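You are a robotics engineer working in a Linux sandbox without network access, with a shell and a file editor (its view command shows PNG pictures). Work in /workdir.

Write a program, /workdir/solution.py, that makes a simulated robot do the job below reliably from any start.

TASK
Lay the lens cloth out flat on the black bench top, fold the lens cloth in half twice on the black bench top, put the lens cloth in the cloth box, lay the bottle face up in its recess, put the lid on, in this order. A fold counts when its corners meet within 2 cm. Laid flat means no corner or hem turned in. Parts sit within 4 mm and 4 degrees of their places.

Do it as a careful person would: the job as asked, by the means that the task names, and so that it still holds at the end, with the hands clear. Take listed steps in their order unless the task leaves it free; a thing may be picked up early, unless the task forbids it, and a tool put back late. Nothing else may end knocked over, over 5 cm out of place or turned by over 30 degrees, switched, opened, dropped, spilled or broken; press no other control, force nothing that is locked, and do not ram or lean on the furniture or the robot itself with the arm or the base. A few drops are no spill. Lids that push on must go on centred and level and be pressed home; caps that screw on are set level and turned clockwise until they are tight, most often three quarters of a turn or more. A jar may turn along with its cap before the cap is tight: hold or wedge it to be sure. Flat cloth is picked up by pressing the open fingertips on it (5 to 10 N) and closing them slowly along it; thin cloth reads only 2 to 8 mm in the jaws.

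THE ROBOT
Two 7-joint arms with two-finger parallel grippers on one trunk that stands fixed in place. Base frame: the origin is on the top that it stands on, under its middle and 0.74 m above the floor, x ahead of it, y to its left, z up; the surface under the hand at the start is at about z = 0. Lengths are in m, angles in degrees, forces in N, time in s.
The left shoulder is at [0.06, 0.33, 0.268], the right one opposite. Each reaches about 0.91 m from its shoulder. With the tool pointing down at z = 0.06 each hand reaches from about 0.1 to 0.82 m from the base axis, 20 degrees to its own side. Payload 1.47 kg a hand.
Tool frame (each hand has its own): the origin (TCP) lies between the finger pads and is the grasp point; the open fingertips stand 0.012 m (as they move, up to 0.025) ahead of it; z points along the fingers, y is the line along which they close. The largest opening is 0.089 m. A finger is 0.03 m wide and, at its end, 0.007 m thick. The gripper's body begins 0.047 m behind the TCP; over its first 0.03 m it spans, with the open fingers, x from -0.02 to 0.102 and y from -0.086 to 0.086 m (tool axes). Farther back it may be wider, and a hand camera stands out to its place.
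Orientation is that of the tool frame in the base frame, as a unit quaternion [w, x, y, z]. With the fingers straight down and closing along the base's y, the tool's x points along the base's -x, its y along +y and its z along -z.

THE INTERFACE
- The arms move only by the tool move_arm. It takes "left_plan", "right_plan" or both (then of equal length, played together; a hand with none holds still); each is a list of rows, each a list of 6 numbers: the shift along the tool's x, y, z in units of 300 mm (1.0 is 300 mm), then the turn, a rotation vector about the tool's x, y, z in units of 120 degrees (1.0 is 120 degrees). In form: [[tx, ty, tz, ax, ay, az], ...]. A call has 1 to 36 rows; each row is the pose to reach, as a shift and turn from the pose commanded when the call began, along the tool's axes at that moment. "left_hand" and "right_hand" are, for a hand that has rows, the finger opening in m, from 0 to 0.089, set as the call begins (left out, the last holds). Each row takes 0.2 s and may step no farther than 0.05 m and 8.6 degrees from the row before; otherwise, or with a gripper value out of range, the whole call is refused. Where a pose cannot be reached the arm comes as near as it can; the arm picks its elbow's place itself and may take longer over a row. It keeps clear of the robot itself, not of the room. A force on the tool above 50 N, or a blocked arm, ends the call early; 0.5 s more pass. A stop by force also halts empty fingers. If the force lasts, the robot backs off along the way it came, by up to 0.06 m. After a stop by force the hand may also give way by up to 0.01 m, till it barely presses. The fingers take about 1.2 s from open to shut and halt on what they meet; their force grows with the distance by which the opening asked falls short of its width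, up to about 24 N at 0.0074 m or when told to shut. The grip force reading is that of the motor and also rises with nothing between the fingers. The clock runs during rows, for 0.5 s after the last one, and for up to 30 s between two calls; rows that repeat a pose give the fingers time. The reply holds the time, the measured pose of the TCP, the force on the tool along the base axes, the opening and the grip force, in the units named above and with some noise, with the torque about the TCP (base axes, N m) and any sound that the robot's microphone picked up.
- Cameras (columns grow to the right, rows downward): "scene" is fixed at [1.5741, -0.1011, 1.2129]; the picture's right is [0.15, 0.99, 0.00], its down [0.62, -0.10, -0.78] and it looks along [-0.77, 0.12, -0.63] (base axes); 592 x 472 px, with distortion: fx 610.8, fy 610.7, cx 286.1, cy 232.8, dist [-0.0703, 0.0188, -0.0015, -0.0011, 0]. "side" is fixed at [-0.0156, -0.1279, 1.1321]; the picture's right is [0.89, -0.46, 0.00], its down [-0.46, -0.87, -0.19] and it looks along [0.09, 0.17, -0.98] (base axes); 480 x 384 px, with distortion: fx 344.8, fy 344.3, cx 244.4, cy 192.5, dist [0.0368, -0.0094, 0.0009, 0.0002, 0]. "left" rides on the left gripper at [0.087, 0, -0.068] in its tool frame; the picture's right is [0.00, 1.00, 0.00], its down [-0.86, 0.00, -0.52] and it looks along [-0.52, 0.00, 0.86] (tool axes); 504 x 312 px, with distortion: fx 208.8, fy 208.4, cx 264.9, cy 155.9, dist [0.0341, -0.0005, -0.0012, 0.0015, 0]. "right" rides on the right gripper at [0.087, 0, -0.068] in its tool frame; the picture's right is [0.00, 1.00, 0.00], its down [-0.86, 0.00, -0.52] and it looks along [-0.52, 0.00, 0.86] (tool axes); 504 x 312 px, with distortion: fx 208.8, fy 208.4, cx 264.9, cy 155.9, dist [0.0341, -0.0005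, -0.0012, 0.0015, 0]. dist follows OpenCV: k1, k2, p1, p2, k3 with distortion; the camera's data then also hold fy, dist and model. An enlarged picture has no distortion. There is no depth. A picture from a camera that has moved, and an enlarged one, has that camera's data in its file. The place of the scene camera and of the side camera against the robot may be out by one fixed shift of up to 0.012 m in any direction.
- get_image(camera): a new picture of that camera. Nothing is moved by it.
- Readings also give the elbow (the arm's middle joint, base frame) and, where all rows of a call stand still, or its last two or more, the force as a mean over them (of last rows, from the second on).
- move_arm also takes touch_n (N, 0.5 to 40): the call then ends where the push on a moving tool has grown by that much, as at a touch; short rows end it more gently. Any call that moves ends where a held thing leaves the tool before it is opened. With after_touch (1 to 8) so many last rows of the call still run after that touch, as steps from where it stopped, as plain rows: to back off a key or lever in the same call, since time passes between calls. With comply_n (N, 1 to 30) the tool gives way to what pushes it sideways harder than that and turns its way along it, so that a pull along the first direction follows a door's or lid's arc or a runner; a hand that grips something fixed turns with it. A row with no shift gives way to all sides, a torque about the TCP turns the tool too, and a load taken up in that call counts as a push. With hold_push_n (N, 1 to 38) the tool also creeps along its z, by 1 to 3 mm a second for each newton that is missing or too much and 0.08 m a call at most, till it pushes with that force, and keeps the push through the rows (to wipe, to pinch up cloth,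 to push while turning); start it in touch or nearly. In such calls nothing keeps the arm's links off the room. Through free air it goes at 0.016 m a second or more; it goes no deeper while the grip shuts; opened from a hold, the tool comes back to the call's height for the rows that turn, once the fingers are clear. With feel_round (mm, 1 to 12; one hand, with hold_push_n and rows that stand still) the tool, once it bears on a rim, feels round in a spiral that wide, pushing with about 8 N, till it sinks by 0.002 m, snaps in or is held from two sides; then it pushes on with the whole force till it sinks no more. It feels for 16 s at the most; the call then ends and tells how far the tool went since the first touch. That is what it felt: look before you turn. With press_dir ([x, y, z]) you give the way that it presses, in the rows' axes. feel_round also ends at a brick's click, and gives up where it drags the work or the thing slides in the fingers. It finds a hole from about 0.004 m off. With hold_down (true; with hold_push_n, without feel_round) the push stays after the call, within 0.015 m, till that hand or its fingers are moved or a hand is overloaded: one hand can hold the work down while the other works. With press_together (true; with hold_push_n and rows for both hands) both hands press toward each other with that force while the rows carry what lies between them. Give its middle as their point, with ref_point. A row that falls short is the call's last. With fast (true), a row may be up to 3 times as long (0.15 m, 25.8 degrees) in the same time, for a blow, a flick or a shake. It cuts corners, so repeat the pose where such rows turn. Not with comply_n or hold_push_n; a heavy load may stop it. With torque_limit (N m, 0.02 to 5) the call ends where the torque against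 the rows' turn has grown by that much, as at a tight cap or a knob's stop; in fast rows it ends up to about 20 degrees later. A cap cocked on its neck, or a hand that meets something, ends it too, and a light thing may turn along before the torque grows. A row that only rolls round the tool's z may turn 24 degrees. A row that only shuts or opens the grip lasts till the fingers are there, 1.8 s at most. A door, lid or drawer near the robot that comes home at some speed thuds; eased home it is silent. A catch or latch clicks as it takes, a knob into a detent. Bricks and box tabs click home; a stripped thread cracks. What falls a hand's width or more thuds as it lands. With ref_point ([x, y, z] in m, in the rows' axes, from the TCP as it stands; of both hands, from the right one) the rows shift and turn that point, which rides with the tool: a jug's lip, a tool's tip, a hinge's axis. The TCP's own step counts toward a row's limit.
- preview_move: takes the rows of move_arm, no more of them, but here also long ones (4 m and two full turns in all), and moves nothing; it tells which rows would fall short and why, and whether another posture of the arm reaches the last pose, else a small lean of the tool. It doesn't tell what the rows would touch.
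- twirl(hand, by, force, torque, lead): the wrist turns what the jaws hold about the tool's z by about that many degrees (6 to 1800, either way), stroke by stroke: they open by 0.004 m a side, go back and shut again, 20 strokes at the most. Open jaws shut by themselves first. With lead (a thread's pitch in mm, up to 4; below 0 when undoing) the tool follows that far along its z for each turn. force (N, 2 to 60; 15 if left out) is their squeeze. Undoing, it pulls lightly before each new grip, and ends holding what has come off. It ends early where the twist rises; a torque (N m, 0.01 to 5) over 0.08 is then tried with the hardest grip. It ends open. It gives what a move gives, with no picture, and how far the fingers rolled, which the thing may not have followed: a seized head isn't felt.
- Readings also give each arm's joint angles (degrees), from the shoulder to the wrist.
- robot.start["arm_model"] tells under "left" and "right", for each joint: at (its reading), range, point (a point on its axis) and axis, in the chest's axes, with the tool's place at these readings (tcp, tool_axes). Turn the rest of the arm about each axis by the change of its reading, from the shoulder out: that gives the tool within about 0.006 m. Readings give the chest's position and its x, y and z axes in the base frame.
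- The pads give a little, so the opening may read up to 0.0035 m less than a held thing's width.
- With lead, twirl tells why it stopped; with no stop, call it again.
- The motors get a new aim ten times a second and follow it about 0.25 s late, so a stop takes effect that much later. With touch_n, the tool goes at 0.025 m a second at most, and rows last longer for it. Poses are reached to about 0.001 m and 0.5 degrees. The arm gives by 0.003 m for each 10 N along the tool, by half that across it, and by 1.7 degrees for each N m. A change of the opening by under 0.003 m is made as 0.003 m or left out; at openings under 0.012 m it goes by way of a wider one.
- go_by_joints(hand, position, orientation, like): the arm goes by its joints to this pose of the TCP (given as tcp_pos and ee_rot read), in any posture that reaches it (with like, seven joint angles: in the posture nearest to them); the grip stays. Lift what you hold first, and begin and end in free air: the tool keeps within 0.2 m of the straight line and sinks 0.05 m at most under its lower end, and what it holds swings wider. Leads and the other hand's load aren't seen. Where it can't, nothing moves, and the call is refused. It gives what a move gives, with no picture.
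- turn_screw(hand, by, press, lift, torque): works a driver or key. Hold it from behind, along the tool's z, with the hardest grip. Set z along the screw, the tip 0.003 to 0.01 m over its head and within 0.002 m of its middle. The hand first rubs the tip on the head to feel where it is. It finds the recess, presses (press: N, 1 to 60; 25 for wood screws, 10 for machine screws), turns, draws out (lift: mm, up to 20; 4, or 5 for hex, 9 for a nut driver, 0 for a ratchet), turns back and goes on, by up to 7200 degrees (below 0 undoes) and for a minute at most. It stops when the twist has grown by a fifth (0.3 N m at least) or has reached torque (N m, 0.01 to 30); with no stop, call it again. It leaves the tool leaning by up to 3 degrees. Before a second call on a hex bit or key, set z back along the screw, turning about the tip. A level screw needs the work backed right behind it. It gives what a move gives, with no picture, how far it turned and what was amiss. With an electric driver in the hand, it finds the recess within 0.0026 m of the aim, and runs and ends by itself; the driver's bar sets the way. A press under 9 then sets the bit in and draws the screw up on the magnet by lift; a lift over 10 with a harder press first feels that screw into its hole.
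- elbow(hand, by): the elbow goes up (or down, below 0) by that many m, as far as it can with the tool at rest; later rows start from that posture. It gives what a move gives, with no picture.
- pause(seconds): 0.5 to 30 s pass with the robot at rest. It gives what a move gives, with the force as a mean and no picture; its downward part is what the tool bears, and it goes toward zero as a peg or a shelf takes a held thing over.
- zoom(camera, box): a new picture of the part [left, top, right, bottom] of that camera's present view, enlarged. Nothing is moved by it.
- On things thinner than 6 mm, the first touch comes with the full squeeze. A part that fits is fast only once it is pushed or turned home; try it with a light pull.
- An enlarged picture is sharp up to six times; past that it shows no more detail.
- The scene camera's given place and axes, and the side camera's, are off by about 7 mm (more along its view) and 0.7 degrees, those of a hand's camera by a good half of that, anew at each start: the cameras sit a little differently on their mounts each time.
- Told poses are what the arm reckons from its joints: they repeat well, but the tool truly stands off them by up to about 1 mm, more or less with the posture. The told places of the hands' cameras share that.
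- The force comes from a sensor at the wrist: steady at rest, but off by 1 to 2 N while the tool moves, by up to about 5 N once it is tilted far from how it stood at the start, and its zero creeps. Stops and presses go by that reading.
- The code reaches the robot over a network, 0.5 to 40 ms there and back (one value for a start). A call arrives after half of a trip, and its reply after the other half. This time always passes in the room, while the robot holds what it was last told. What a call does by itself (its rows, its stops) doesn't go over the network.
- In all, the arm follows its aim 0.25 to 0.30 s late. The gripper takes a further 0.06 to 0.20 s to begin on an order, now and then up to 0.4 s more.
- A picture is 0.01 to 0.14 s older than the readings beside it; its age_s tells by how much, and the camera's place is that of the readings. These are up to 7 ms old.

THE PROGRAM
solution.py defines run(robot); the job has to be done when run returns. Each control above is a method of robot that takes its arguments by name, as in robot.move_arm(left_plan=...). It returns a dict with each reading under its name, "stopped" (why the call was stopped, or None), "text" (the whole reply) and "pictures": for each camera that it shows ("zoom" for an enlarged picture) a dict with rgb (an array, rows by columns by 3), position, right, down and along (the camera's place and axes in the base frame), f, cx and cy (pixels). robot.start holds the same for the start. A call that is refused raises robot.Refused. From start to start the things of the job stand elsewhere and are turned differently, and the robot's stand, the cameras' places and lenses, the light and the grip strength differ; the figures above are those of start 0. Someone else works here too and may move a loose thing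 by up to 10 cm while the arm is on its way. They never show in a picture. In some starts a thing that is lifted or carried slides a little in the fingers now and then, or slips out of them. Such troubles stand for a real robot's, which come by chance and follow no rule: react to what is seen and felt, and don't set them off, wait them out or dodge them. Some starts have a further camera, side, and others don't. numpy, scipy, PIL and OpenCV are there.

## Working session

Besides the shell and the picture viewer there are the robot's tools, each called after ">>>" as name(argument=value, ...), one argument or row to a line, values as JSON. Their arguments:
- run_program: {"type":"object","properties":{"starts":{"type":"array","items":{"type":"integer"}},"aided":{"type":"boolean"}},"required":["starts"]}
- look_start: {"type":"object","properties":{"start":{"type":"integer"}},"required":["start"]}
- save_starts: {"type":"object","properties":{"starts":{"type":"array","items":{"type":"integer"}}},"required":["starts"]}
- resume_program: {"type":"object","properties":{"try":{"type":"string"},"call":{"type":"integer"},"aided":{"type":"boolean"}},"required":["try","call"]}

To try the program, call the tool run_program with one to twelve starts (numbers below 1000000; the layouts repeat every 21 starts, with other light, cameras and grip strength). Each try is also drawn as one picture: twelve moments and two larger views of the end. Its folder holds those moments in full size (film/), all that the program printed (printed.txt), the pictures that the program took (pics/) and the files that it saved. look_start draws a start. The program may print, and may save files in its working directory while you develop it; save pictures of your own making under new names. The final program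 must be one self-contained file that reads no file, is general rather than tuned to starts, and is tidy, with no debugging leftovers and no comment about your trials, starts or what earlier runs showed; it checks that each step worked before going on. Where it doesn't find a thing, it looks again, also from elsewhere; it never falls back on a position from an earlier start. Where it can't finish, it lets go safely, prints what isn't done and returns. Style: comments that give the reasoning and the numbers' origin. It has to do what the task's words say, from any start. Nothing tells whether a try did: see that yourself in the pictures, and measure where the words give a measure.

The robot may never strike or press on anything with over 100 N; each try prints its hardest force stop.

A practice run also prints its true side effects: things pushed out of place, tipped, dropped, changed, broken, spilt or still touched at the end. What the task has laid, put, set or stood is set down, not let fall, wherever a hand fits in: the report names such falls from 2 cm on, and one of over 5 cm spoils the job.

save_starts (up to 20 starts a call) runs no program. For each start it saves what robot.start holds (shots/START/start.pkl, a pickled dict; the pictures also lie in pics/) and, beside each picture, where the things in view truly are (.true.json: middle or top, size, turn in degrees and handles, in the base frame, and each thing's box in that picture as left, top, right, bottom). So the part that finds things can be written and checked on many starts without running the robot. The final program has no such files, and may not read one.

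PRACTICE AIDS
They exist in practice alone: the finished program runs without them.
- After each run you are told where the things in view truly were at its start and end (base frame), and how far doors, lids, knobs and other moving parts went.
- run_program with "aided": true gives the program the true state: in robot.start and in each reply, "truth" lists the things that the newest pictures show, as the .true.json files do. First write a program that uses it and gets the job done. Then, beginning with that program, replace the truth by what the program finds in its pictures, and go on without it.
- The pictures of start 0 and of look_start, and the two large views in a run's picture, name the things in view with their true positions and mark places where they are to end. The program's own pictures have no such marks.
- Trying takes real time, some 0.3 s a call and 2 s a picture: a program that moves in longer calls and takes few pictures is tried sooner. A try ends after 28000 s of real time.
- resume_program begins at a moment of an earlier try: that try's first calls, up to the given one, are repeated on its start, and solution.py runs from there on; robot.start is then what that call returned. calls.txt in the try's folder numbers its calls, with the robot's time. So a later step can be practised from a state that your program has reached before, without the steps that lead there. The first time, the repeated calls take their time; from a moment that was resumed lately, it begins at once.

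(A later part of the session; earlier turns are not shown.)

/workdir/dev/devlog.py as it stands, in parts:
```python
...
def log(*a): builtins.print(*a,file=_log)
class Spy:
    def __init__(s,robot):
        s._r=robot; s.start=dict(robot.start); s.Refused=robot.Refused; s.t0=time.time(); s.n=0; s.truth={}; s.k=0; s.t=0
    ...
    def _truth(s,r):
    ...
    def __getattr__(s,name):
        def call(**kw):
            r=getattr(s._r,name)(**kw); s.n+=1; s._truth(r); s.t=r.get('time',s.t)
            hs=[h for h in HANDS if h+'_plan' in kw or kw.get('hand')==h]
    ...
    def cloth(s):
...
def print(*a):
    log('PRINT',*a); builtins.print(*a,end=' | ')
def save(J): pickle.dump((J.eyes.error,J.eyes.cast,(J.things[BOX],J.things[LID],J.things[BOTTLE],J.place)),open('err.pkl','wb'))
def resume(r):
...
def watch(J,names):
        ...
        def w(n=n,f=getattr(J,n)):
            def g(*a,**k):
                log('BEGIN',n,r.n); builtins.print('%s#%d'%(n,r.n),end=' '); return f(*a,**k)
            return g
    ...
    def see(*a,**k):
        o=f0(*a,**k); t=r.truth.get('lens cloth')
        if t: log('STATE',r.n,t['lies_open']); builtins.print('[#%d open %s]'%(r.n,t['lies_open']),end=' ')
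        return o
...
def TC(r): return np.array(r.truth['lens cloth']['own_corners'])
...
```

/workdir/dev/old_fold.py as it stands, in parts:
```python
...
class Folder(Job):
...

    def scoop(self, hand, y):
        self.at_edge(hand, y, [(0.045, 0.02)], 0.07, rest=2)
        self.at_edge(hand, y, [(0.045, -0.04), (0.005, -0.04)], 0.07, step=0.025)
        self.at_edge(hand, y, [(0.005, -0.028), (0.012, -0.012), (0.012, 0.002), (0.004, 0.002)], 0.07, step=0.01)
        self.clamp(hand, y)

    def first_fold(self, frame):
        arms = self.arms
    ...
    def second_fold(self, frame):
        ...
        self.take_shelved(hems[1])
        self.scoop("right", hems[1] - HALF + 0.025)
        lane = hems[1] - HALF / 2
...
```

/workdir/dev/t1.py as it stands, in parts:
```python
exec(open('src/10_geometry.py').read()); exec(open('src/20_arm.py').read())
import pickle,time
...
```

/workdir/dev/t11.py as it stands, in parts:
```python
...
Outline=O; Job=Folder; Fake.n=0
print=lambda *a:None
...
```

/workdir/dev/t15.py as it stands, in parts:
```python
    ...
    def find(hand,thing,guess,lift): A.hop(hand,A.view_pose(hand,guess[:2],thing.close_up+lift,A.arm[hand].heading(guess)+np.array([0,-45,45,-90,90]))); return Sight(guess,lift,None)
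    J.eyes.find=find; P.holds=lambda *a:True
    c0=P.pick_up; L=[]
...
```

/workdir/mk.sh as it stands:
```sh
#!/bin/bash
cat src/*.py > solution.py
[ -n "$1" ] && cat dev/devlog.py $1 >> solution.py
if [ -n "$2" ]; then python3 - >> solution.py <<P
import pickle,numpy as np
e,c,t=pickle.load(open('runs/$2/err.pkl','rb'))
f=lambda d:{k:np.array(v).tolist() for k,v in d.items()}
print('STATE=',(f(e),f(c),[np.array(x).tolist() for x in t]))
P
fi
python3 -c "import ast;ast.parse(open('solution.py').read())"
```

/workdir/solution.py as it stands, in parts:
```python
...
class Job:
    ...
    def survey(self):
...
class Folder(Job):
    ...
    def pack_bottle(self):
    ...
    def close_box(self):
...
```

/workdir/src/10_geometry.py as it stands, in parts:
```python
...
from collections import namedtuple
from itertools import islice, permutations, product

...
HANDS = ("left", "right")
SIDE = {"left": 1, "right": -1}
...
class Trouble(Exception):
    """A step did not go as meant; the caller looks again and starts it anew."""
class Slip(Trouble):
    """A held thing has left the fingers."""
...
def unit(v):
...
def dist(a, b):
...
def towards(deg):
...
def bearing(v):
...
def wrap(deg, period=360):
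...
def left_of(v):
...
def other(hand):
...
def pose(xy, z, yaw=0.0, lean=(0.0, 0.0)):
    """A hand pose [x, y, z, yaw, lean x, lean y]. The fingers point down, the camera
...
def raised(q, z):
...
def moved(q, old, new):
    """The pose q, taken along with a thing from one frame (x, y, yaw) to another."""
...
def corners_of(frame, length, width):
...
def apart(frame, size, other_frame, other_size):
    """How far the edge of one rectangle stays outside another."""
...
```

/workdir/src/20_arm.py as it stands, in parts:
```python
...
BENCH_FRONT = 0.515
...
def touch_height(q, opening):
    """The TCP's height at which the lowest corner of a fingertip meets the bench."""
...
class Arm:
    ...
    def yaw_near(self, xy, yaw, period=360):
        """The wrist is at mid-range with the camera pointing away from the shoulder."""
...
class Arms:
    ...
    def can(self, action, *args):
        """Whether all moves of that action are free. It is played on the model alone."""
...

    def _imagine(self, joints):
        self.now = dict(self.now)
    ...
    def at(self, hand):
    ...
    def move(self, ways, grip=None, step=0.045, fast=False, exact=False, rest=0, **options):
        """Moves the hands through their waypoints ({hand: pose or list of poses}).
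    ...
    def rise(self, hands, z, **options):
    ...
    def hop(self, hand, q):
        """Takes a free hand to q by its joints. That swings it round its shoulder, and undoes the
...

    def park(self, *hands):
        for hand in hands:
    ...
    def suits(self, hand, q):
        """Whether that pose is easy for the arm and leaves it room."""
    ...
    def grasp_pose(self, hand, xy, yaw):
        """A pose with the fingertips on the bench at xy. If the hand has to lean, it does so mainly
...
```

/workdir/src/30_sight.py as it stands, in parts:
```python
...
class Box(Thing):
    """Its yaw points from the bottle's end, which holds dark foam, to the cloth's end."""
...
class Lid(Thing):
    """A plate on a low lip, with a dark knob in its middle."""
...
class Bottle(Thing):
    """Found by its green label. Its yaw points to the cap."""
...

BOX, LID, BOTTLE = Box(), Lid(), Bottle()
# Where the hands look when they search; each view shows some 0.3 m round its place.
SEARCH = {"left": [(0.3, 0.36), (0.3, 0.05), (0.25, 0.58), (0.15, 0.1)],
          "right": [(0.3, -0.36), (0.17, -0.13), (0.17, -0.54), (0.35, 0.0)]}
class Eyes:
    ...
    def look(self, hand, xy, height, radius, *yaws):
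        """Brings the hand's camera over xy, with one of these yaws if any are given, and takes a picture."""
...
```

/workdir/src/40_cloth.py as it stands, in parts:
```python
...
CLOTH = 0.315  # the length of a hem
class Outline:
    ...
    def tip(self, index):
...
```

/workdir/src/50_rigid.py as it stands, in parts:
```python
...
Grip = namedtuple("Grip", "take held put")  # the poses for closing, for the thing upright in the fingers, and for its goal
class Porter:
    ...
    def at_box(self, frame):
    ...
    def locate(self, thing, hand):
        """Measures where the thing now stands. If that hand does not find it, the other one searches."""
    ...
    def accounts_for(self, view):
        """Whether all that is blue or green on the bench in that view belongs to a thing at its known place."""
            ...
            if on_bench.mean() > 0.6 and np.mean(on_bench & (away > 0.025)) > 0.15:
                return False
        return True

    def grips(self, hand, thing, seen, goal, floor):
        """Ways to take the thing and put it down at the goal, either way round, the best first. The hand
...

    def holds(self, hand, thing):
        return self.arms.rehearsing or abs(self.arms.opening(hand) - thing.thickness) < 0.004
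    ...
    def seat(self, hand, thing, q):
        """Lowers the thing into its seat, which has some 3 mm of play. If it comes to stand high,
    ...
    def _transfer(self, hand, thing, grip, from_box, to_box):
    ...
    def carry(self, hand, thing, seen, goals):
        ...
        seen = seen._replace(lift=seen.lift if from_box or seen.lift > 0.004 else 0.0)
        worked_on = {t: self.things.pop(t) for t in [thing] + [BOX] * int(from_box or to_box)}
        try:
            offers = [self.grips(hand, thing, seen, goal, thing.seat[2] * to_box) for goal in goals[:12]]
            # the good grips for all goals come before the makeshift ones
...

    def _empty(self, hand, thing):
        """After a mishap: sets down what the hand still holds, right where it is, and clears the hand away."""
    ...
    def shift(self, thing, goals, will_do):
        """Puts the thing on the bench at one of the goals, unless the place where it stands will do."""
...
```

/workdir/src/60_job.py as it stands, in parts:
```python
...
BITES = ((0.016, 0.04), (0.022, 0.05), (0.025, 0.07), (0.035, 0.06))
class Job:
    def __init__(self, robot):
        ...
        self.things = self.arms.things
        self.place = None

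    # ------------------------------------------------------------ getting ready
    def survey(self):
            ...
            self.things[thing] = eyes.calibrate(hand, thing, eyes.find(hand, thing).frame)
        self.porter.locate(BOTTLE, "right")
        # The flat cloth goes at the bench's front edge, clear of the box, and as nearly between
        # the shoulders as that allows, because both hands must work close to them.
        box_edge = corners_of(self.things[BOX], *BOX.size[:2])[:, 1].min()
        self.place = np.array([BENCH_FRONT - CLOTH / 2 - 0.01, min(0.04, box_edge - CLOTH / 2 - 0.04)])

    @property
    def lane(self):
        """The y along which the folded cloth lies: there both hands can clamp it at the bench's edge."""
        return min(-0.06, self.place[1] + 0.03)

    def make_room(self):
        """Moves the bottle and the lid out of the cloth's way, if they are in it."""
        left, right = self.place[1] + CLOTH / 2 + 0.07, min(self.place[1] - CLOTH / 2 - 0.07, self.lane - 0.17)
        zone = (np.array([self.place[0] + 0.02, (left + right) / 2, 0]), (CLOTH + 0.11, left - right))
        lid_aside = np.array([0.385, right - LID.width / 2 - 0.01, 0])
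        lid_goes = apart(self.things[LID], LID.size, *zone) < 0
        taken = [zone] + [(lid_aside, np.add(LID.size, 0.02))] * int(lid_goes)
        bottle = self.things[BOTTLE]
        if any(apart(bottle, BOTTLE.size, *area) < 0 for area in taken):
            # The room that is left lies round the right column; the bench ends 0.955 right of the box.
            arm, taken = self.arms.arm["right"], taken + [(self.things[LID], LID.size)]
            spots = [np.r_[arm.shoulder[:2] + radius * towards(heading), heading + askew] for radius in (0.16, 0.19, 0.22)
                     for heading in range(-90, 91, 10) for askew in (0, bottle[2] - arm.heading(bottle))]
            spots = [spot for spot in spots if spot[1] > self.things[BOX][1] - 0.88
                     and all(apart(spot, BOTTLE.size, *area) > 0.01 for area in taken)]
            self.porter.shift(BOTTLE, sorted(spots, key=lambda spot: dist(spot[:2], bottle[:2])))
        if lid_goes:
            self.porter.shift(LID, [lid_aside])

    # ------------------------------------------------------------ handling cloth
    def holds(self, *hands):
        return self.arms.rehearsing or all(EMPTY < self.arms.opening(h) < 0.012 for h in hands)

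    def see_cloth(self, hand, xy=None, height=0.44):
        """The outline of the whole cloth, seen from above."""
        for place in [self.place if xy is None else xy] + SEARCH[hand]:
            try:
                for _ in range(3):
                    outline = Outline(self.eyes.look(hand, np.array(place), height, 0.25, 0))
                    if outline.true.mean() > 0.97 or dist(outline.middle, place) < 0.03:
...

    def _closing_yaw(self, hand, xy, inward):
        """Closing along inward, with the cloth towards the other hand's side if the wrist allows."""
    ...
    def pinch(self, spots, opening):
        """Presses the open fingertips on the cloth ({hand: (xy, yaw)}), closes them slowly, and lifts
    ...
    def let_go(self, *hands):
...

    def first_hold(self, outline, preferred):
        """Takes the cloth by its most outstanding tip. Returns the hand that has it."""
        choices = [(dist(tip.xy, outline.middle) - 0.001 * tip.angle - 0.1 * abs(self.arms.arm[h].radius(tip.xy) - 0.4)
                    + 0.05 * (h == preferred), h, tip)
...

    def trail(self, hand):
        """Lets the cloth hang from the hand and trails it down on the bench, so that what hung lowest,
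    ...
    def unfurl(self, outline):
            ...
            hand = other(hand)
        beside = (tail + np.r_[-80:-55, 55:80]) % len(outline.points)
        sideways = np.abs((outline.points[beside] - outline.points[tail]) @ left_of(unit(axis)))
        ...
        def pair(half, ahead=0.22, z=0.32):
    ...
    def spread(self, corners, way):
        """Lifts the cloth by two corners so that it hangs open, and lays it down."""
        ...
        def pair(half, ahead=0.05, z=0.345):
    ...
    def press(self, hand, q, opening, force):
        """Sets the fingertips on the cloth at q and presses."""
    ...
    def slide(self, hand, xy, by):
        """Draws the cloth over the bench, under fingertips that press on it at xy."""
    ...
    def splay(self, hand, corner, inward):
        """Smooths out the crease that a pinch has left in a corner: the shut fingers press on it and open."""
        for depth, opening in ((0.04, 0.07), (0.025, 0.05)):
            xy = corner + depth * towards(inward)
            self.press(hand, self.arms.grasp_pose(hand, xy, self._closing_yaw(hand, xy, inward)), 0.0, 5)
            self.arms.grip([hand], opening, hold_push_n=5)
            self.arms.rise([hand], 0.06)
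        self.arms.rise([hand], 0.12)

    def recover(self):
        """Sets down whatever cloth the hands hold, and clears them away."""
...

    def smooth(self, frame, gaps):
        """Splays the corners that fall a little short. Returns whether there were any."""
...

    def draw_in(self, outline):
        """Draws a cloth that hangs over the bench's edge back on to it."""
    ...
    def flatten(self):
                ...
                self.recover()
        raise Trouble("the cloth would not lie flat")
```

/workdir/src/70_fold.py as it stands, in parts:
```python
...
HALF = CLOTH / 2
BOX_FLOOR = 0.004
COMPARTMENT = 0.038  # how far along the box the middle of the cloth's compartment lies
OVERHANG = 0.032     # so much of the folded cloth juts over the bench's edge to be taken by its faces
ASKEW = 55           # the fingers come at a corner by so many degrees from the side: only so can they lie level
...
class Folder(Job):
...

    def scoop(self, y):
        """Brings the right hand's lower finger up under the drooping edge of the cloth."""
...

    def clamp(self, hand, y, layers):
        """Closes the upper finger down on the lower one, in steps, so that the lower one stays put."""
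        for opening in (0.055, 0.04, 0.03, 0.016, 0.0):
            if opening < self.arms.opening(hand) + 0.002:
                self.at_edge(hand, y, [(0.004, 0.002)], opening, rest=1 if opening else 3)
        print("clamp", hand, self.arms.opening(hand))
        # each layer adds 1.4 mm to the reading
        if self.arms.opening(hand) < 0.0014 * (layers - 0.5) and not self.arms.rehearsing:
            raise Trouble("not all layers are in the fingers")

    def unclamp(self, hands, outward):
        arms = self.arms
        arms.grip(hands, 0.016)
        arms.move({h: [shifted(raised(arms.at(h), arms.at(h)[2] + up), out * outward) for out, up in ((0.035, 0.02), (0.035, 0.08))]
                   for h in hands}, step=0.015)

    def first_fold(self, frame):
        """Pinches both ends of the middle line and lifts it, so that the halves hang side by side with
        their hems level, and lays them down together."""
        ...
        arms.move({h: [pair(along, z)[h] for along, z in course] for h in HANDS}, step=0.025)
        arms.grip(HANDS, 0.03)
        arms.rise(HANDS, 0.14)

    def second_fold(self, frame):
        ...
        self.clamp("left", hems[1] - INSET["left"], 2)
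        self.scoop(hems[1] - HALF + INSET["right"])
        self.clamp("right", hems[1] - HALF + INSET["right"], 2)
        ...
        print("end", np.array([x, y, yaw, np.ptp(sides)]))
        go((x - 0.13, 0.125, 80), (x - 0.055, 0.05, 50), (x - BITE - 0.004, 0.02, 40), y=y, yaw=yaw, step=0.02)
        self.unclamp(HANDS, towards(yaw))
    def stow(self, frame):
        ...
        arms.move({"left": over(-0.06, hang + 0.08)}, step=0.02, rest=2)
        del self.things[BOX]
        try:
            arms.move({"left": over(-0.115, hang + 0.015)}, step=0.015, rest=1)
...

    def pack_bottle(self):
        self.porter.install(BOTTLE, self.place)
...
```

```bash
cd /workdir; cat > dev/ed.py <<'E'
def edit(p,pairs):
    s=open(p).read()
    for a,b,new in pairs:
        i=s.index(a); j=s.index(b,i) if b else i+len(a)
        s=s[:i]+new+s[j:]
    open(p,'w').write(s)
E
python3 - <<'E'
exec(open('dev/ed.py').read())
edit('src/50_rigid.py',[
('    def grips(','    def holds(','''    def grips(self, hand, thing, seen, goals, floor):
        """Ways to take the thing and put it down at a goal, either way round, the best first. The hand
        leans as little as will do, and about the line of closing, so that the pads stay flat on the thing;
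        leaning away from the camera lets that see what is held. Only in a tight place does it close
        rolled or turned askew; the thing then falls into line with the pads as they meet it."""
        arm = self.arms.arm[hand]

        def roomy(q):
            return self.arms.suits(hand, q) and self.arms.suits(hand, raised(q, q[2] + 0.025))

        def cost(grip):
            lean = grip.held[4:] @ towards(grip.held[3])
            return round(max(-lean, 3 * lean)), 2 * abs(grip.put[3] - grip.held[3]) + abs(grip.held[3] - arm.heading(grip.held))

        rough = thing is BOTTLE and floor == 0 and not self.at_box(seen.frame)
        liberties = product((0, 6, -6, 12, -12, 18, -18), (0, 18, -18, 35, -35)) if rough else [(0, 0)]
        for roll, askew in sorted(liberties, key=lambda degrees: 2.5 * abs(degrees[0]) + abs(degrees[1])):
            frame, holds = seen.frame + [0, 0, askew], []
            for lean, turn in product(range(-42, 34, 3), thing.turns):
                yaw = arm.yaw_near(frame, frame[2] + turn)
                held = pose(frame[:2], 0, yaw, lean * towards(yaw))
                held[2] = touch_height(held, thing.thickness) + thing.tips_at + seen.lift
                take = held + np.r_[0, 0, 0, 0, roll * towards(yaw + 90)]
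                holds += [(take, held)] * int(roomy(take))
            for goal in goals if rough and roll == askew == 0 else goals[:12]:
                grips = []
                for (take, held), flip in product(holds, (0, 180)):
                    put = raised(moved(held, frame, goal + [0, 0, flip]), held[2] - seen.lift + floor)
                    grips.append(Grip(take, held, np.r_[put[:3], arm.yaw_near(put, put[3]), put[4:]]))
                yield from islice((grip for grip in sorted(grips, key=cost) if roomy(grip.put)), 1 if roll or askew else 8)

'''),
('            offers = [self.grips','            return False\n        finally','''            for grip in islice(self.grips(hand, thing, seen, goals, thing.seat[2] * to_box), 150):
                if arms.can(self._transfer, hand, thing, grip, from_box, to_box):
                    try:
                        self._transfer(hand, thing, grip, from_box, to_box)
                    finally:
                        worked_on[thing] = np.r_[arms.at(hand)[:2], seen.frame[2] + arms.at(hand)[3] - grip.held[3]]
                        self._empty(hand, thing)
                    return True
'''),
])
edit('src/60_job.py',[
('        self.place = None\n',None,'        self.place = None\n        self.surprises = 0\n'),
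('''        self.porter.locate(BOTTLE, "right")
''','''    # ------------------------------------------------------------ handling cloth''','''        self.porter.locate(BOTTLE, "right")

    @property
    def lane(self):
        """The y along which the folded cloth lies: there both hands can clamp it at the bench's edge."""
        return min(-0.06, self.place[1] + 0.03)

    def make_room(self):
        """Chooses the place for the flat cloth, and moves the bottle and the lid out of its way."""
        # That place is at the bench's front edge, clear of the box, and as nearly between the
        # shoulders as that allows, because both hands must work close to them.
        box_edge = corners_of(self.things[BOX], *BOX.size[:2])[:, 1].min()
        self.place = np.array([BENCH_FRONT - CLOTH / 2 - 0.01, min(0.04, box_edge - CLOTH / 2 - 0.04)])
        left, right = self.place[1] + CLOTH / 2 + 0.07, min(self.place[1] - CLOTH / 2 - 0.07, self.lane - 0.17)
        zone = (np.array([self.place[0] + 0.02, (left + right) / 2, 0]), (CLOTH + 0.11, left - right))
        lid_aside = np.array([0.385, right - LID.width / 2 - 0.01, 0])
        lid_goes = apart(self.things[LID], LID.size, *zone) < -0.005
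        taken = [zone] + [(lid_aside, np.add(LID.size, 0.02))] * int(lid_goes)

        def clear(frame, gap=0.0):
            return all(apart(frame, BOTTLE.size, *area) > gap for area in taken)

        bottle = self.things[BOTTLE]
        if not clear(bottle):
            # The room that is left lies round the right column; the bench ends 0.955 right of the box.
            arm = self.arms.arm["right"]
            spots = [np.r_[arm.shoulder[:2] + radius * towards(heading), heading + askew] for radius in (0.16, 0.19, 0.22)
                     for heading in range(-90, 91, 10) for askew in (0, bottle[2] - arm.heading(bottle))]
            spots = [spot for spot in spots if spot[1] > self.things[BOX][1] - 0.88 and clear(spot, 0.01)
                     and apart(spot, BOTTLE.size, self.things[LID], LID.size) > 0.01]
            self.porter.shift(BOTTLE, sorted(spots, key=lambda spot: dist(spot[:2], bottle[:2])), clear)
        if lid_goes:
            self.porter.shift(LID, [lid_aside], lambda frame: apart(frame, LID.size, *zone) > -0.005)

    def take_stock(self):
        """Someone has moved something: measures all things anew, and clears the cloth's place again."""
        self.surprises += 1
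        for hand, thing in (("right", LID), ("right", BOTTLE), ("left", BOX)):
            self.porter.locate(thing, hand)
        self.make_room()

'''),
('    def see_cloth(','    def _closing_yaw','''    def see_cloth(self, xy=None, height=0.44):
        """The outline of the whole cloth, seen from above."""
        looks = [("right", self.place if xy is None else xy)] + [(h, np.array(place)) for h in HANDS for place in SEARCH[h][:2]]
        for hand, place in looks:
            try:
                for _ in range(4):
                    self.arms.park(other(hand))
                    view = self.eyes.look(hand, place, height, 0.26, 0)
                    if self.surprises < 2 and not self.porter.accounts_for(view):
                        self.take_stock()
                        continue
                    outline = Outline(view)
                    if outline.true.mean() > 0.97 or dist(outline.middle, place) < 0.03:
                        return outline
                    place = outline.middle
            except Trouble as trouble:
                print(f"looking for the cloth: {trouble}")
        raise Trouble("the cloth is not to be seen")

'''),
('''        choices = [(dist(tip.xy, outline.middle)''',None,'''        if self.fetch(outline):
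            return "left"
        choices = [(dist(tip.xy, outline.middle)'''),
('    def first_hold(',None,'''    def fetch(self, outline):
        """If the cloth lies in its compartment of the box, the left hand lifts it out. Returns whether it did."""
        arms, box = self.arms, self.things[BOX]
        spots = [box[:2] + (COMPARTMENT + along) * towards(box[2]) + across * towards(box[2] + 90)
                 for along, across in product((0, -0.05, 0.05), repeat=2)]
        depths = [cv2.pointPolygonTest(outline.points.astype(np.float32), tuple(spot), True) for spot in spots]
        if max(depths) < 0.01:
            return False
        spot = spots[np.argmax(np.minimum(depths, 0.03))]
        arms.park("right")
        arms.hop("left", pose(spot, 0.14, box[2]))
        with arms.working_on(BOX):
            if not self.pinch({"left": (spot, box[2])}, 0.04):
                self.let_go("left")
                raise Slip("the cloth could not be pinched")
            arms.rise(["left"], 0.38, step=0.02)
        return True

    def first_hold('''),
('    def trail(','        beside = ','''    def drape(self, hand):
        """Lets the cloth hang from the hand and trails it down on the bench, so that what hung lowest,
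        which is a corner, becomes its tail."""
        arms, y, side = self.arms, self.place[1], SIDE[hand]
        way = [pose((0.37, y + side * out), z) for out, z in ((-0.14, 0.47), (0.08, 0.32), (0.24, 0.17), (0.34, 0.095))]
        here = arms.at(hand)
        arms.move({hand: [raised(here, max(here[2], 0.12)), raised(way[0], max(here[2], 0.25))]})
        arms.move({hand: way[0]}, step=0.016, rest=3)  # slowly, or it leaves the bench swinging
        arms.move({hand: way[1:]})
        if not self.holds(hand):
            raise Slip("the cloth has slipped")

    def unfurl(self, outline):
        """From any state to one with a free hem. One hand gets a corner, the other a point on a hem near
        the opposite corner. The cloth hangs folded along the line between them; as that misses the
        diagonal, the larger part juts out with two neighbouring corners when it is laid down."""
        arms = self.arms
        keeper = "right" if self.place[1] > -0.04 else "left"  # it will end the farther from its column
        hand = self.first_hold(outline, other(keeper))
        for trails in range(6):
            self.drape(hand)
            outline = Outline(self.eyes.look(other(hand), np.array([0.36, self.place[1] - SIDE[hand] * 0.03]), 0.38, 0.25, 0))
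            tail = int(np.argmax(np.linalg.norm(outline.points - arms.at(hand)[:2], axis=1)))
            axis = outline.points[tail] - arms.at(hand)[:2]
            length = np.linalg.norm(axis)
            print("trail", hand, round(length, 3))
            # only from a corner does the cloth trail much longer than a hem
            if hand == keeper and length > (0.35 if trails < 2 else 0.27):
                break
            self.let_go(hand)
            arms.park(hand)
            hand = other(hand)
            # A short trail is still bundled up. With both fingers well on it, the pinch gets its top layer only.
            self.take(hand, outline.tip(tail), BITES if length > 0.2 else BITES[::-1])
        else:
            raise Trouble("the cloth stays bundled up")
'''),
('''        for depth, opening in ((0.04, 0.07), (0.025, 0.05)):''','''            self.arms.grip([hand], opening, hold_push_n=5)''','''        for depth, opening in ((0.04, 0.07), (0.025, 0.05)):
            xy = corner + depth * towards(inward)
            q = self.arms.grasp_pose(hand, xy, self._closing_yaw(hand, xy, inward))
            if np.hypot(*q[4:]) > 10:
                raise Trouble("a leaning hand would rumple the corner")
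            self.press(hand, q, 0.0, 5)
'''),
('    def recover(','    def park(','''    def withdraw(self, hand):
        """Opens the hand where it is, draws it back along its fingers and parks it."""
        arms = self.arms
        if arms.opening(hand) < 0.02:
            arms.grip([hand], 0.03)
        if arms.at(hand)[2] < 0.09:
            back = arms.at(hand) + np.r_[arms.frame(hand)[1].apply([0, 0, -0.045]), 0, 0, 0]
            arms.move({hand: [back, raised(back, 0.12)]}, step=0.02)
        arms.park(hand)

    def recover(self):
        """Clears the hands away. Cloth that hangs from them stays with one hand, which lays it on the bench."""
        bearers = [h for h in HANDS if self.holds(h) and self.arms.at(h)[2] > 0.07][:1]
        steps = [(self.withdraw, h) for h in HANDS if h not in bearers]
        steps += [(step, h) for h in bearers for step in (self.drape, self.withdraw)]
        for step, hand in steps + [(self.withdraw, h) for h in HANDS]:  # one hand may have been in the other's way
            try:
                step(hand)
            except Trouble as trouble:
                print(f"clearing the {hand} hand: {trouble}")

'''),
('    def smooth(','    def draw_in','''    def smooth(self, fit):
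        """Splays the corners that fall a little short. Returns whether there were any."""
        done = False
        for corner, gap in zip(fit.corners, fit.gaps):
            if 0.007 < gap < 0.032 and corner[0] < BENCH_FRONT + 0.005:
                inward = bearing(fit.frame[:2] - corner)
                for hand in HANDS[::1 if corner[1] > fit.frame[1] else -1]:
                    self.arms.park(other(hand))
                    if self.arms.can(self.splay, hand, corner, inward):
                        self.splay(hand, corner, inward)
                        done = True
                        break
        return done

'''),
('    def draw_in(','        raise Trouble("the cloth would not lie flat")','''    def draw(self, outline, by):
        """Draws the cloth that far over the bench, by the side that goes ahead, so that it stays flat."""
        offsets = outline.points - outline.middle
        in_line = np.abs(offsets @ left_of(unit(by))) < 0.04
        lead = outline.middle + ((offsets[in_line] @ unit(by)).max() - 0.05) * unit(by)
        by = by + 0.008 * unit(by)  # what the cloth lags behind the fingers
        for hand in HANDS[::1 if lead[1] < 0 else -1]:
            self.arms.park(other(hand))
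            if self.arms.can(self.slide, hand, lead, by):
                return self.slide(hand, lead, by)
        raise Trouble("the cloth cannot be drawn that way")

    def flatten(self):
        """Works until the cloth lies flat. Returns its frame."""
        spreads, splays = 0, 0
        for rounds in range(40):
            try:
                outline = self.see_cloth()
                fit = outline.fit(CLOTH, CLOTH)
                print(f"share {outline.share:.2f} stray {fit.stray:.3f} {(fit.gaps*1000).round()} {(fit.excess*1000).round()}")
                overhangs = outline.points[:, 0].max() > BENCH_FRONT - 0.002
                off_place = self.place - fit.frame[:2]
                # A corner that is turned in by as little as 2 cm leaves a gap of 14 mm.
                flaw = max(fit.stray / 0.008, fit.gaps.max() / 0.011, np.abs(fit.excess).max() / 0.013)
                if flaw < 1 + 0.01 * rounds and not overhangs:
                    return fit.frame
                if fit.stray < 0.025 and splays < 2 - overhangs and self.smooth(fit):
                    splays += 1
                elif overhangs:
                    near = outline.points[np.abs(outline.points[:, 1] - outline.middle[1]) < 0.04, 0].min()
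                    self.draw(outline, np.array([-np.clip(near - self.place[0] + CLOTH / 2, 0.005, 0.12), 0]))
                elif outline.share > 0.88 and np.hypot(*off_place) > 0.025:
                    self.draw(outline, off_place)
                else:
                    splays = 0
                    self.park()
                    hems = self.hems(outline) if outline.share > 0.4 and (spreads < 4 or outline.share > 0.85) else []
                    hem = next((hem for hem in hems if self.arms.can(self.spread, *hem)), None)
                    if hem:
                        spreads += 1
                        print("way", hem[1], int(wrap(bearing(hem[0]["left"].xy - hem[0]["right"].xy) - 90)))
                        self.spread(*hem)
                    else:
                        spreads = 0
                        self.unfurl(outline)
            except Trouble as trouble:
                print(f"laying the cloth flat: {trouble}")
                self.recover()
'''),
])
edit('src/20_arm.py',[
('    def _imagine(',None,'''    @contextmanager
    def working_on(self, *things):
        """Lets the hands come close to these things."""
        frames = {thing: self.things.pop(thing) for thing in things}
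        try:
            yield frames
        finally:
            self.things.update(frames)

    def _imagine('''),
])
edit('src/10_geometry.py',[('from itertools',None,'from contextlib import contextmanager\nfrom itertools')])
edit('src/50_rigid.py',[
('        worked_on = {t:','    def _empty','''        with arms.working_on(thing, *[BOX] * int(from_box or to_box)) as frames:
            for grip in islice(self.grips(hand, thing, seen, goals, thing.seat[2] * to_box), 150):
                if arms.can(self._transfer, hand, thing, grip, from_box, to_box):
                    try:
                        self._transfer(hand, thing, grip, from_box, to_box)
                    finally:
                        frames[thing] = np.r_[arms.at(hand)[:2], seen.frame[2] + arms.at(hand)[3] - grip.held[3]]
                        self._empty(hand, thing)
                    return True
        return False

''')])
edit('src/70_fold.py',[
('COMPARTMENT = 0.038  # how far along the box the middle of the cloth\'s compartment lies\n',None,''),
('    def clamp(','    def unclamp','''    def clamp(self, hand, y, layers):
        """Closes the upper finger down on the lower one, in steps, so that the lower one stays put.
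        If it misses a layer, the cloth is scooped up again."""
        for attempt in range(3):
            if attempt:
                self.at_edge(hand, y, [(0.004, 0.002)], 0.04)
                self.at_edge(hand, y, [(0.045, 0.002)], 0.04, step=0.015)
                self.scoop(hand, y)
            for opening in (0.055, 0.04, 0.03, 0.016, 0.0):
                if opening < self.arms.opening(hand) + 0.002:
                    self.at_edge(hand, y, [(0.004, 0.002)], opening, rest=1 if opening else 3)
            print("clamp", hand, self.arms.opening(hand))
            # one layer reads 1.7 mm, and each further one 0.9 mm more
            if self.arms.rehearsing or self.arms.opening(hand) > 0.0008 + 0.0009 * (layers - 0.5):
                return
        raise Trouble("not all layers are in the fingers")

'''),
('    def scoop(','    def clamp(','''    def scoop(self, hand, y):
        """Brings the lower finger up under the drooping edge of the cloth."""
        self.at_edge(hand, y, [(0.045, 0.02)], 0.07, rest=2)
        self.at_edge(hand, y, [(0.045, -0.04), (0.005, -0.04)], 0.07, step=0.025)
        self.at_edge(hand, y, [(0.005, -0.028), (0.012, -0.012), (0.012, 0.002), (0.004, 0.002)], 0.07, step=0.01)

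'''),
('self.scoop(hems[1] - HALF',None,'self.scoop("right", hems[1] - HALF'),
('''        arms.grip(HANDS, 0.03)
        arms.rise(HANDS, 0.14)
''',None,'''        arms.grip(HANDS, 0.014)  # opened wider, the inner fingers would push the top layer along
        arms.move({h: [pair(HALF / 2 - 0.005, z)[h] for z in (0.06, 0.14)] for h in HANDS}, step=0.02)
'''),
('(x - BITE - 0.004, 0.02, 40), y=y,',None,'(x - BITE - 0.001, 0.02, 40), y=y + 0.0035,'),
('        del self.things[BOX]\n','    def pack_bottle','''        with arms.working_on(BOX):
            arms.move({"left": over(-0.115, hang + 0.015)}, step=0.015, rest=1)
            arms.move({"left": [over(-0.10, hang - 0.01), over(0.03, 0.06, 15), over(diagonal / 2 - 0.04, 0.025, 20)]}, step=0.015)
            arms.grip(["left"], 0.016)
            arms.move({"left": [over(diagonal / 2 - 0.03, z, 20) for z in (0.06, 0.12)]}, step=0.015)

    def check_fold(self, outline, length, width):
        """The frame of a well folded cloth of that size. Layers that miss each other make the outline
        too large, and corners that are turned in leave a gap."""
        fit = outline.fit(length, width)
        print("fold", fit.frame, round(fit.stray, 4), (fit.gaps * 1000).round(), (fit.excess * 1000).round())
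        if fit.stray > 0.02 or fit.gaps.max() > 0.03 or np.abs(fit.excess).max() > 0.03:
            raise Trouble("the fold is not neat")
        return fit.frame

    def see_fold(self, length):
        return self.check_fold(self.see_cloth(np.array([BENCH_FRONT - 0.015 - length / 2, self.lane]), 0.36), length, HALF)

    def see_stowed(self):
        box = self.porter.locate(BOX, "left").frame
        middle = box[:2] + COMPARTMENT * towards(box[2])
        frame = self.check_fold(Outline(self.eyes.look("left", middle, 0.36, 0.16, box[2]), BOX_FLOOR + 0.006), HALF, HALF)
        print("stowed", frame[:2] - middle)
        if dist(frame[:2], middle) > 0.03:
            raise Trouble("the cloth is not in its compartment")

    def pack_cloth(self):
        for _ in range(4):
            frame = self.flatten()
            try:
                self.first_fold(frame)
                self.second_fold(self.see_fold(CLOTH))
                self.stow(self.see_fold(HALF))
                return self.see_stowed()
            except Trouble as trouble:
                print(f"folding the cloth: {trouble}")
                self.recover()
        raise Trouble("the cloth would not fold")

'''),
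])
edit('src/30_sight.py',[('BOX, LID, BOTTLE = Box(), Lid(), Bottle()\n',None,"BOX, LID, BOTTLE = Box(), Lid(), Bottle()\nCOMPARTMENT = 0.038  # how far along the box the middle of the cloth's compartment lies\n")])
E
cat > src/80_run.py <<'E'


def run(robot):
    job = Folder(robot)
    steps = [("finding the things", job.survey), ("making room", job.make_room),
             ("laying out, folding and packing the cloth", job.pack_cloth),
             ("packing the bottle", job.pack_bottle), ("putting the lid on", job.close_box)]
    for done, (_, step) in enumerate(steps):
        try:
            step()
        except (Trouble, robot.Refused) as trouble:
            print(f"Stopped, as {trouble}. Not done: {'; '.join(name for name, _ in steps[done:])}.")
            break
    job.recover()
E
sed -i "s/o=f0(\*a,\*\*k); t=r.truth/o=f0(*a,**k); t=r.truth/" dev/devlog.py
python3 - <<'E'
p='/workdir/dev/t15.py'; s=open(p).read()
s=s.replace("P.holds=lambda *a:True","P.holds=lambda *a:True; P._empty=lambda *a:None")
open(p,'w').write(s)
E
python3 dev/t15.py; cat dev/t11.py
```

```text
0 . r lid 0/0 | . r bottle -18/0 . l bottle -6/0 . r lid 0/0 . l lid 0/0 4.5s
1 . r lid 0/0 | . r bottle -12/0 . l bottle -36/0 . r lid 0/0 . l lid -18/0 5.1s
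2 | . r bottle 24/0 . l bottle -36/0 . r lid 0/0 . l lid -18/0 3.9s
3 . r lid 0/0 | . r bottle 0/0 . l bottle -6/0 . r lid 0/0 . l lid 0/0 5.4s
4 . r bottle 3/0 . r lid 0/0 | . r bottle 3/0 . l bottle 0/0 . r lid 0/0 . l lid 0/0 5.5s
5 . r bottle 15/0 . r lid 0/0 | . r bottle 15/0 . l bottle -36/0 . r lid 0/0 . l lid -18/0 5.6s
6 . r bottle 3/0 . r lid 0/0 | . r bottle 3/0 . l bottle 0/0 . r lid 0/0 . l lid 0/0 5.9s
7 | . . r bottle 0/0 . l bottle -6/0 . r lid 0/0 . l lid 0/0 4.3s
8 . r lid -6/0 | . r bottle -24/0 . l bottle -36/0 . r lid 0/0 . l lid -18/0 4.9s
9 . r lid 0/0 | . r bottle 0/0 . l bottle -36/0 . r lid 0/0 . l lid -18/0 4.7s
10 | . r bottle -15/0 . l bottle -6/0 . r lid 0/0 . l lid 0/0 3.7s
11 . r bottle 21/0 . r lid 0/0 | . r bottle 15/0 . l bottle -24/0 . r lid 0/0 . l lid -9/0 4.6s
12 . r bottle 14/0 . r lid 0/0 | . r bottle 15/0 . l bottle -6/0 . r lid 0/0 . l lid 0/0 4.1s
13 | . r bottle 9/0 . l bottle -35/0 . r lid 0/0 . l lid -18/0 2.9s
14 . r lid 0/0 | . r bottle 15/0 . l bottle -36/0 . r lid 0/0 . l lid -18/0 3.6s
15 | . r bottle 0/0 . l bottle -6/0 . r lid 0/0 . l lid 0/0 3.1s
16 . r bottle 29/0 . r lid 0/0 | . r bottle 15/0 . l bottle -36/0 . r lid 0/0 . l lid -18/0 4.2s
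17 . r lid 0/0 | . r bottle -6/0 . l bottle -6/0 . r lid 0/0 . l lid 0/0 4.0s
18 | . r bottle 0/0 . l bottle -6/0 . r lid 0/0 . l lid 0/0 3.0s
19 | . r bottle -9/0 . l bottle -36/0 . r lid -3/0 . l lid -18/0 3.1s
20 | . . r bottle 0/0 . l bottle -6/0 . r lid 0/0 . l lid 0/0 3.9s
exec(open('/workdir/dev/fake.py').read())
class O:
    def __init__(s,v):
        r=corners_of(np.array([0.42,LANE,0]),0.16,0.16); s.points=np.vstack([np.linspace(r[i-1],r[i],100) for i in range(4)])
Outline=O; Job=Folder; Fake.n=0
print=lambda *a:None
import builtins
for yb in (-0.17,-0.07,0.03,0.18):
    J=job(yb); J.place[0]=0.3475; J.eyes.snap=lambda *a:None; LANE=J.lane; J.arms.rehearsing=True
    J.things[LID]=np.array([0.385,min(J.place[1]-0.345,J.lane-0.287),0])
    J.porter.locate=lambda t,h: Sight(J.things[t],0,0)
    for n,f in (('first_fold',np.r_[J.place,0]),('second_fold',np.array([0.345,LANE,0])),('stow',np.array([0.415,LANE,0]))):
        try: J.park(); getattr(J,n)(f)
        except Trouble as t: builtins.print(yb,n,where(t))
```

```bash
cd /workdir; python3 dev/t11.py; python3 - <<'E'
exec(open('/workdir/dev/ed.py').read())
edit('/workdir/dev/devlog.py',[
("            r=getattr(s._r,name)(**kw); s.n+=1",None,"            if s.t>CAP: raise SystemError('cap')\n            r=getattr(s._r,name)(**kw); s.n+=1"),
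("class Spy:",None,"CAP=1e9\nclass Spy:"),
("                log('BEGIN',n,r.n); builtins.print('%s#%d'%(n,r.n),end=' '); return f(*a,**k)",None,"                if not J.arms.rehearsing: log('BEGIN',n,r.n); builtins.print('%s#%d'%(n,r.n),end=' ')\n                return f(*a,**k)"),
("if t: log('STATE',r.n,t['lies_open']); builtins.print('[#%d open %s]'%(r.n,t['lies_open']),end=' ')",None,"if t: log('STATE',r.n,t['lies_open'])"),
("    log('PRINT',*a); builtins.print(*a,end=' | ')",None,"    log('PRINT',*a)\n    if not str(a[0]).startswith(('share','trail','diagonal','clamp','end','high','fold ','stowed','seated')) and a[0]!='fold': builtins.print(*a,end=' | ')"),
])
E
cat > dev/full.py <<'E'
CAP=1050
def instrument(J):
    r=J.arms.robot
    watch(J,['unfurl','spread','smooth','draw','take_stock','first_fold','second_fold','stow','pack_bottle','close_box'])
    f0=J.check_fold
    def chk(*a):
        if 'lens cloth' in r.truth:
            c=TC(r); D=np.linalg.norm(c[:,None]-c[None],axis=2)
            m=np.sort(D,axis=1)[:,1].max() if a[1]>0.2 else D.max()
            print('TRUE miss %.3f'%m); log(c)
        return f0(*a)
    J.check_fold=chk
def main(r):
    J=Folder(r); J.survey(); instrument(J)
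    J.make_room(); save(J)
    J.pack_cloth(); J.pack_bottle(); J.close_box(); J.recover()
    print('DONE',r.n,r.t)
E
./mk.sh dev/full.py; python3 -m pyflakes solution.py 2>/dev/null | head
```

```text
(no output)
```

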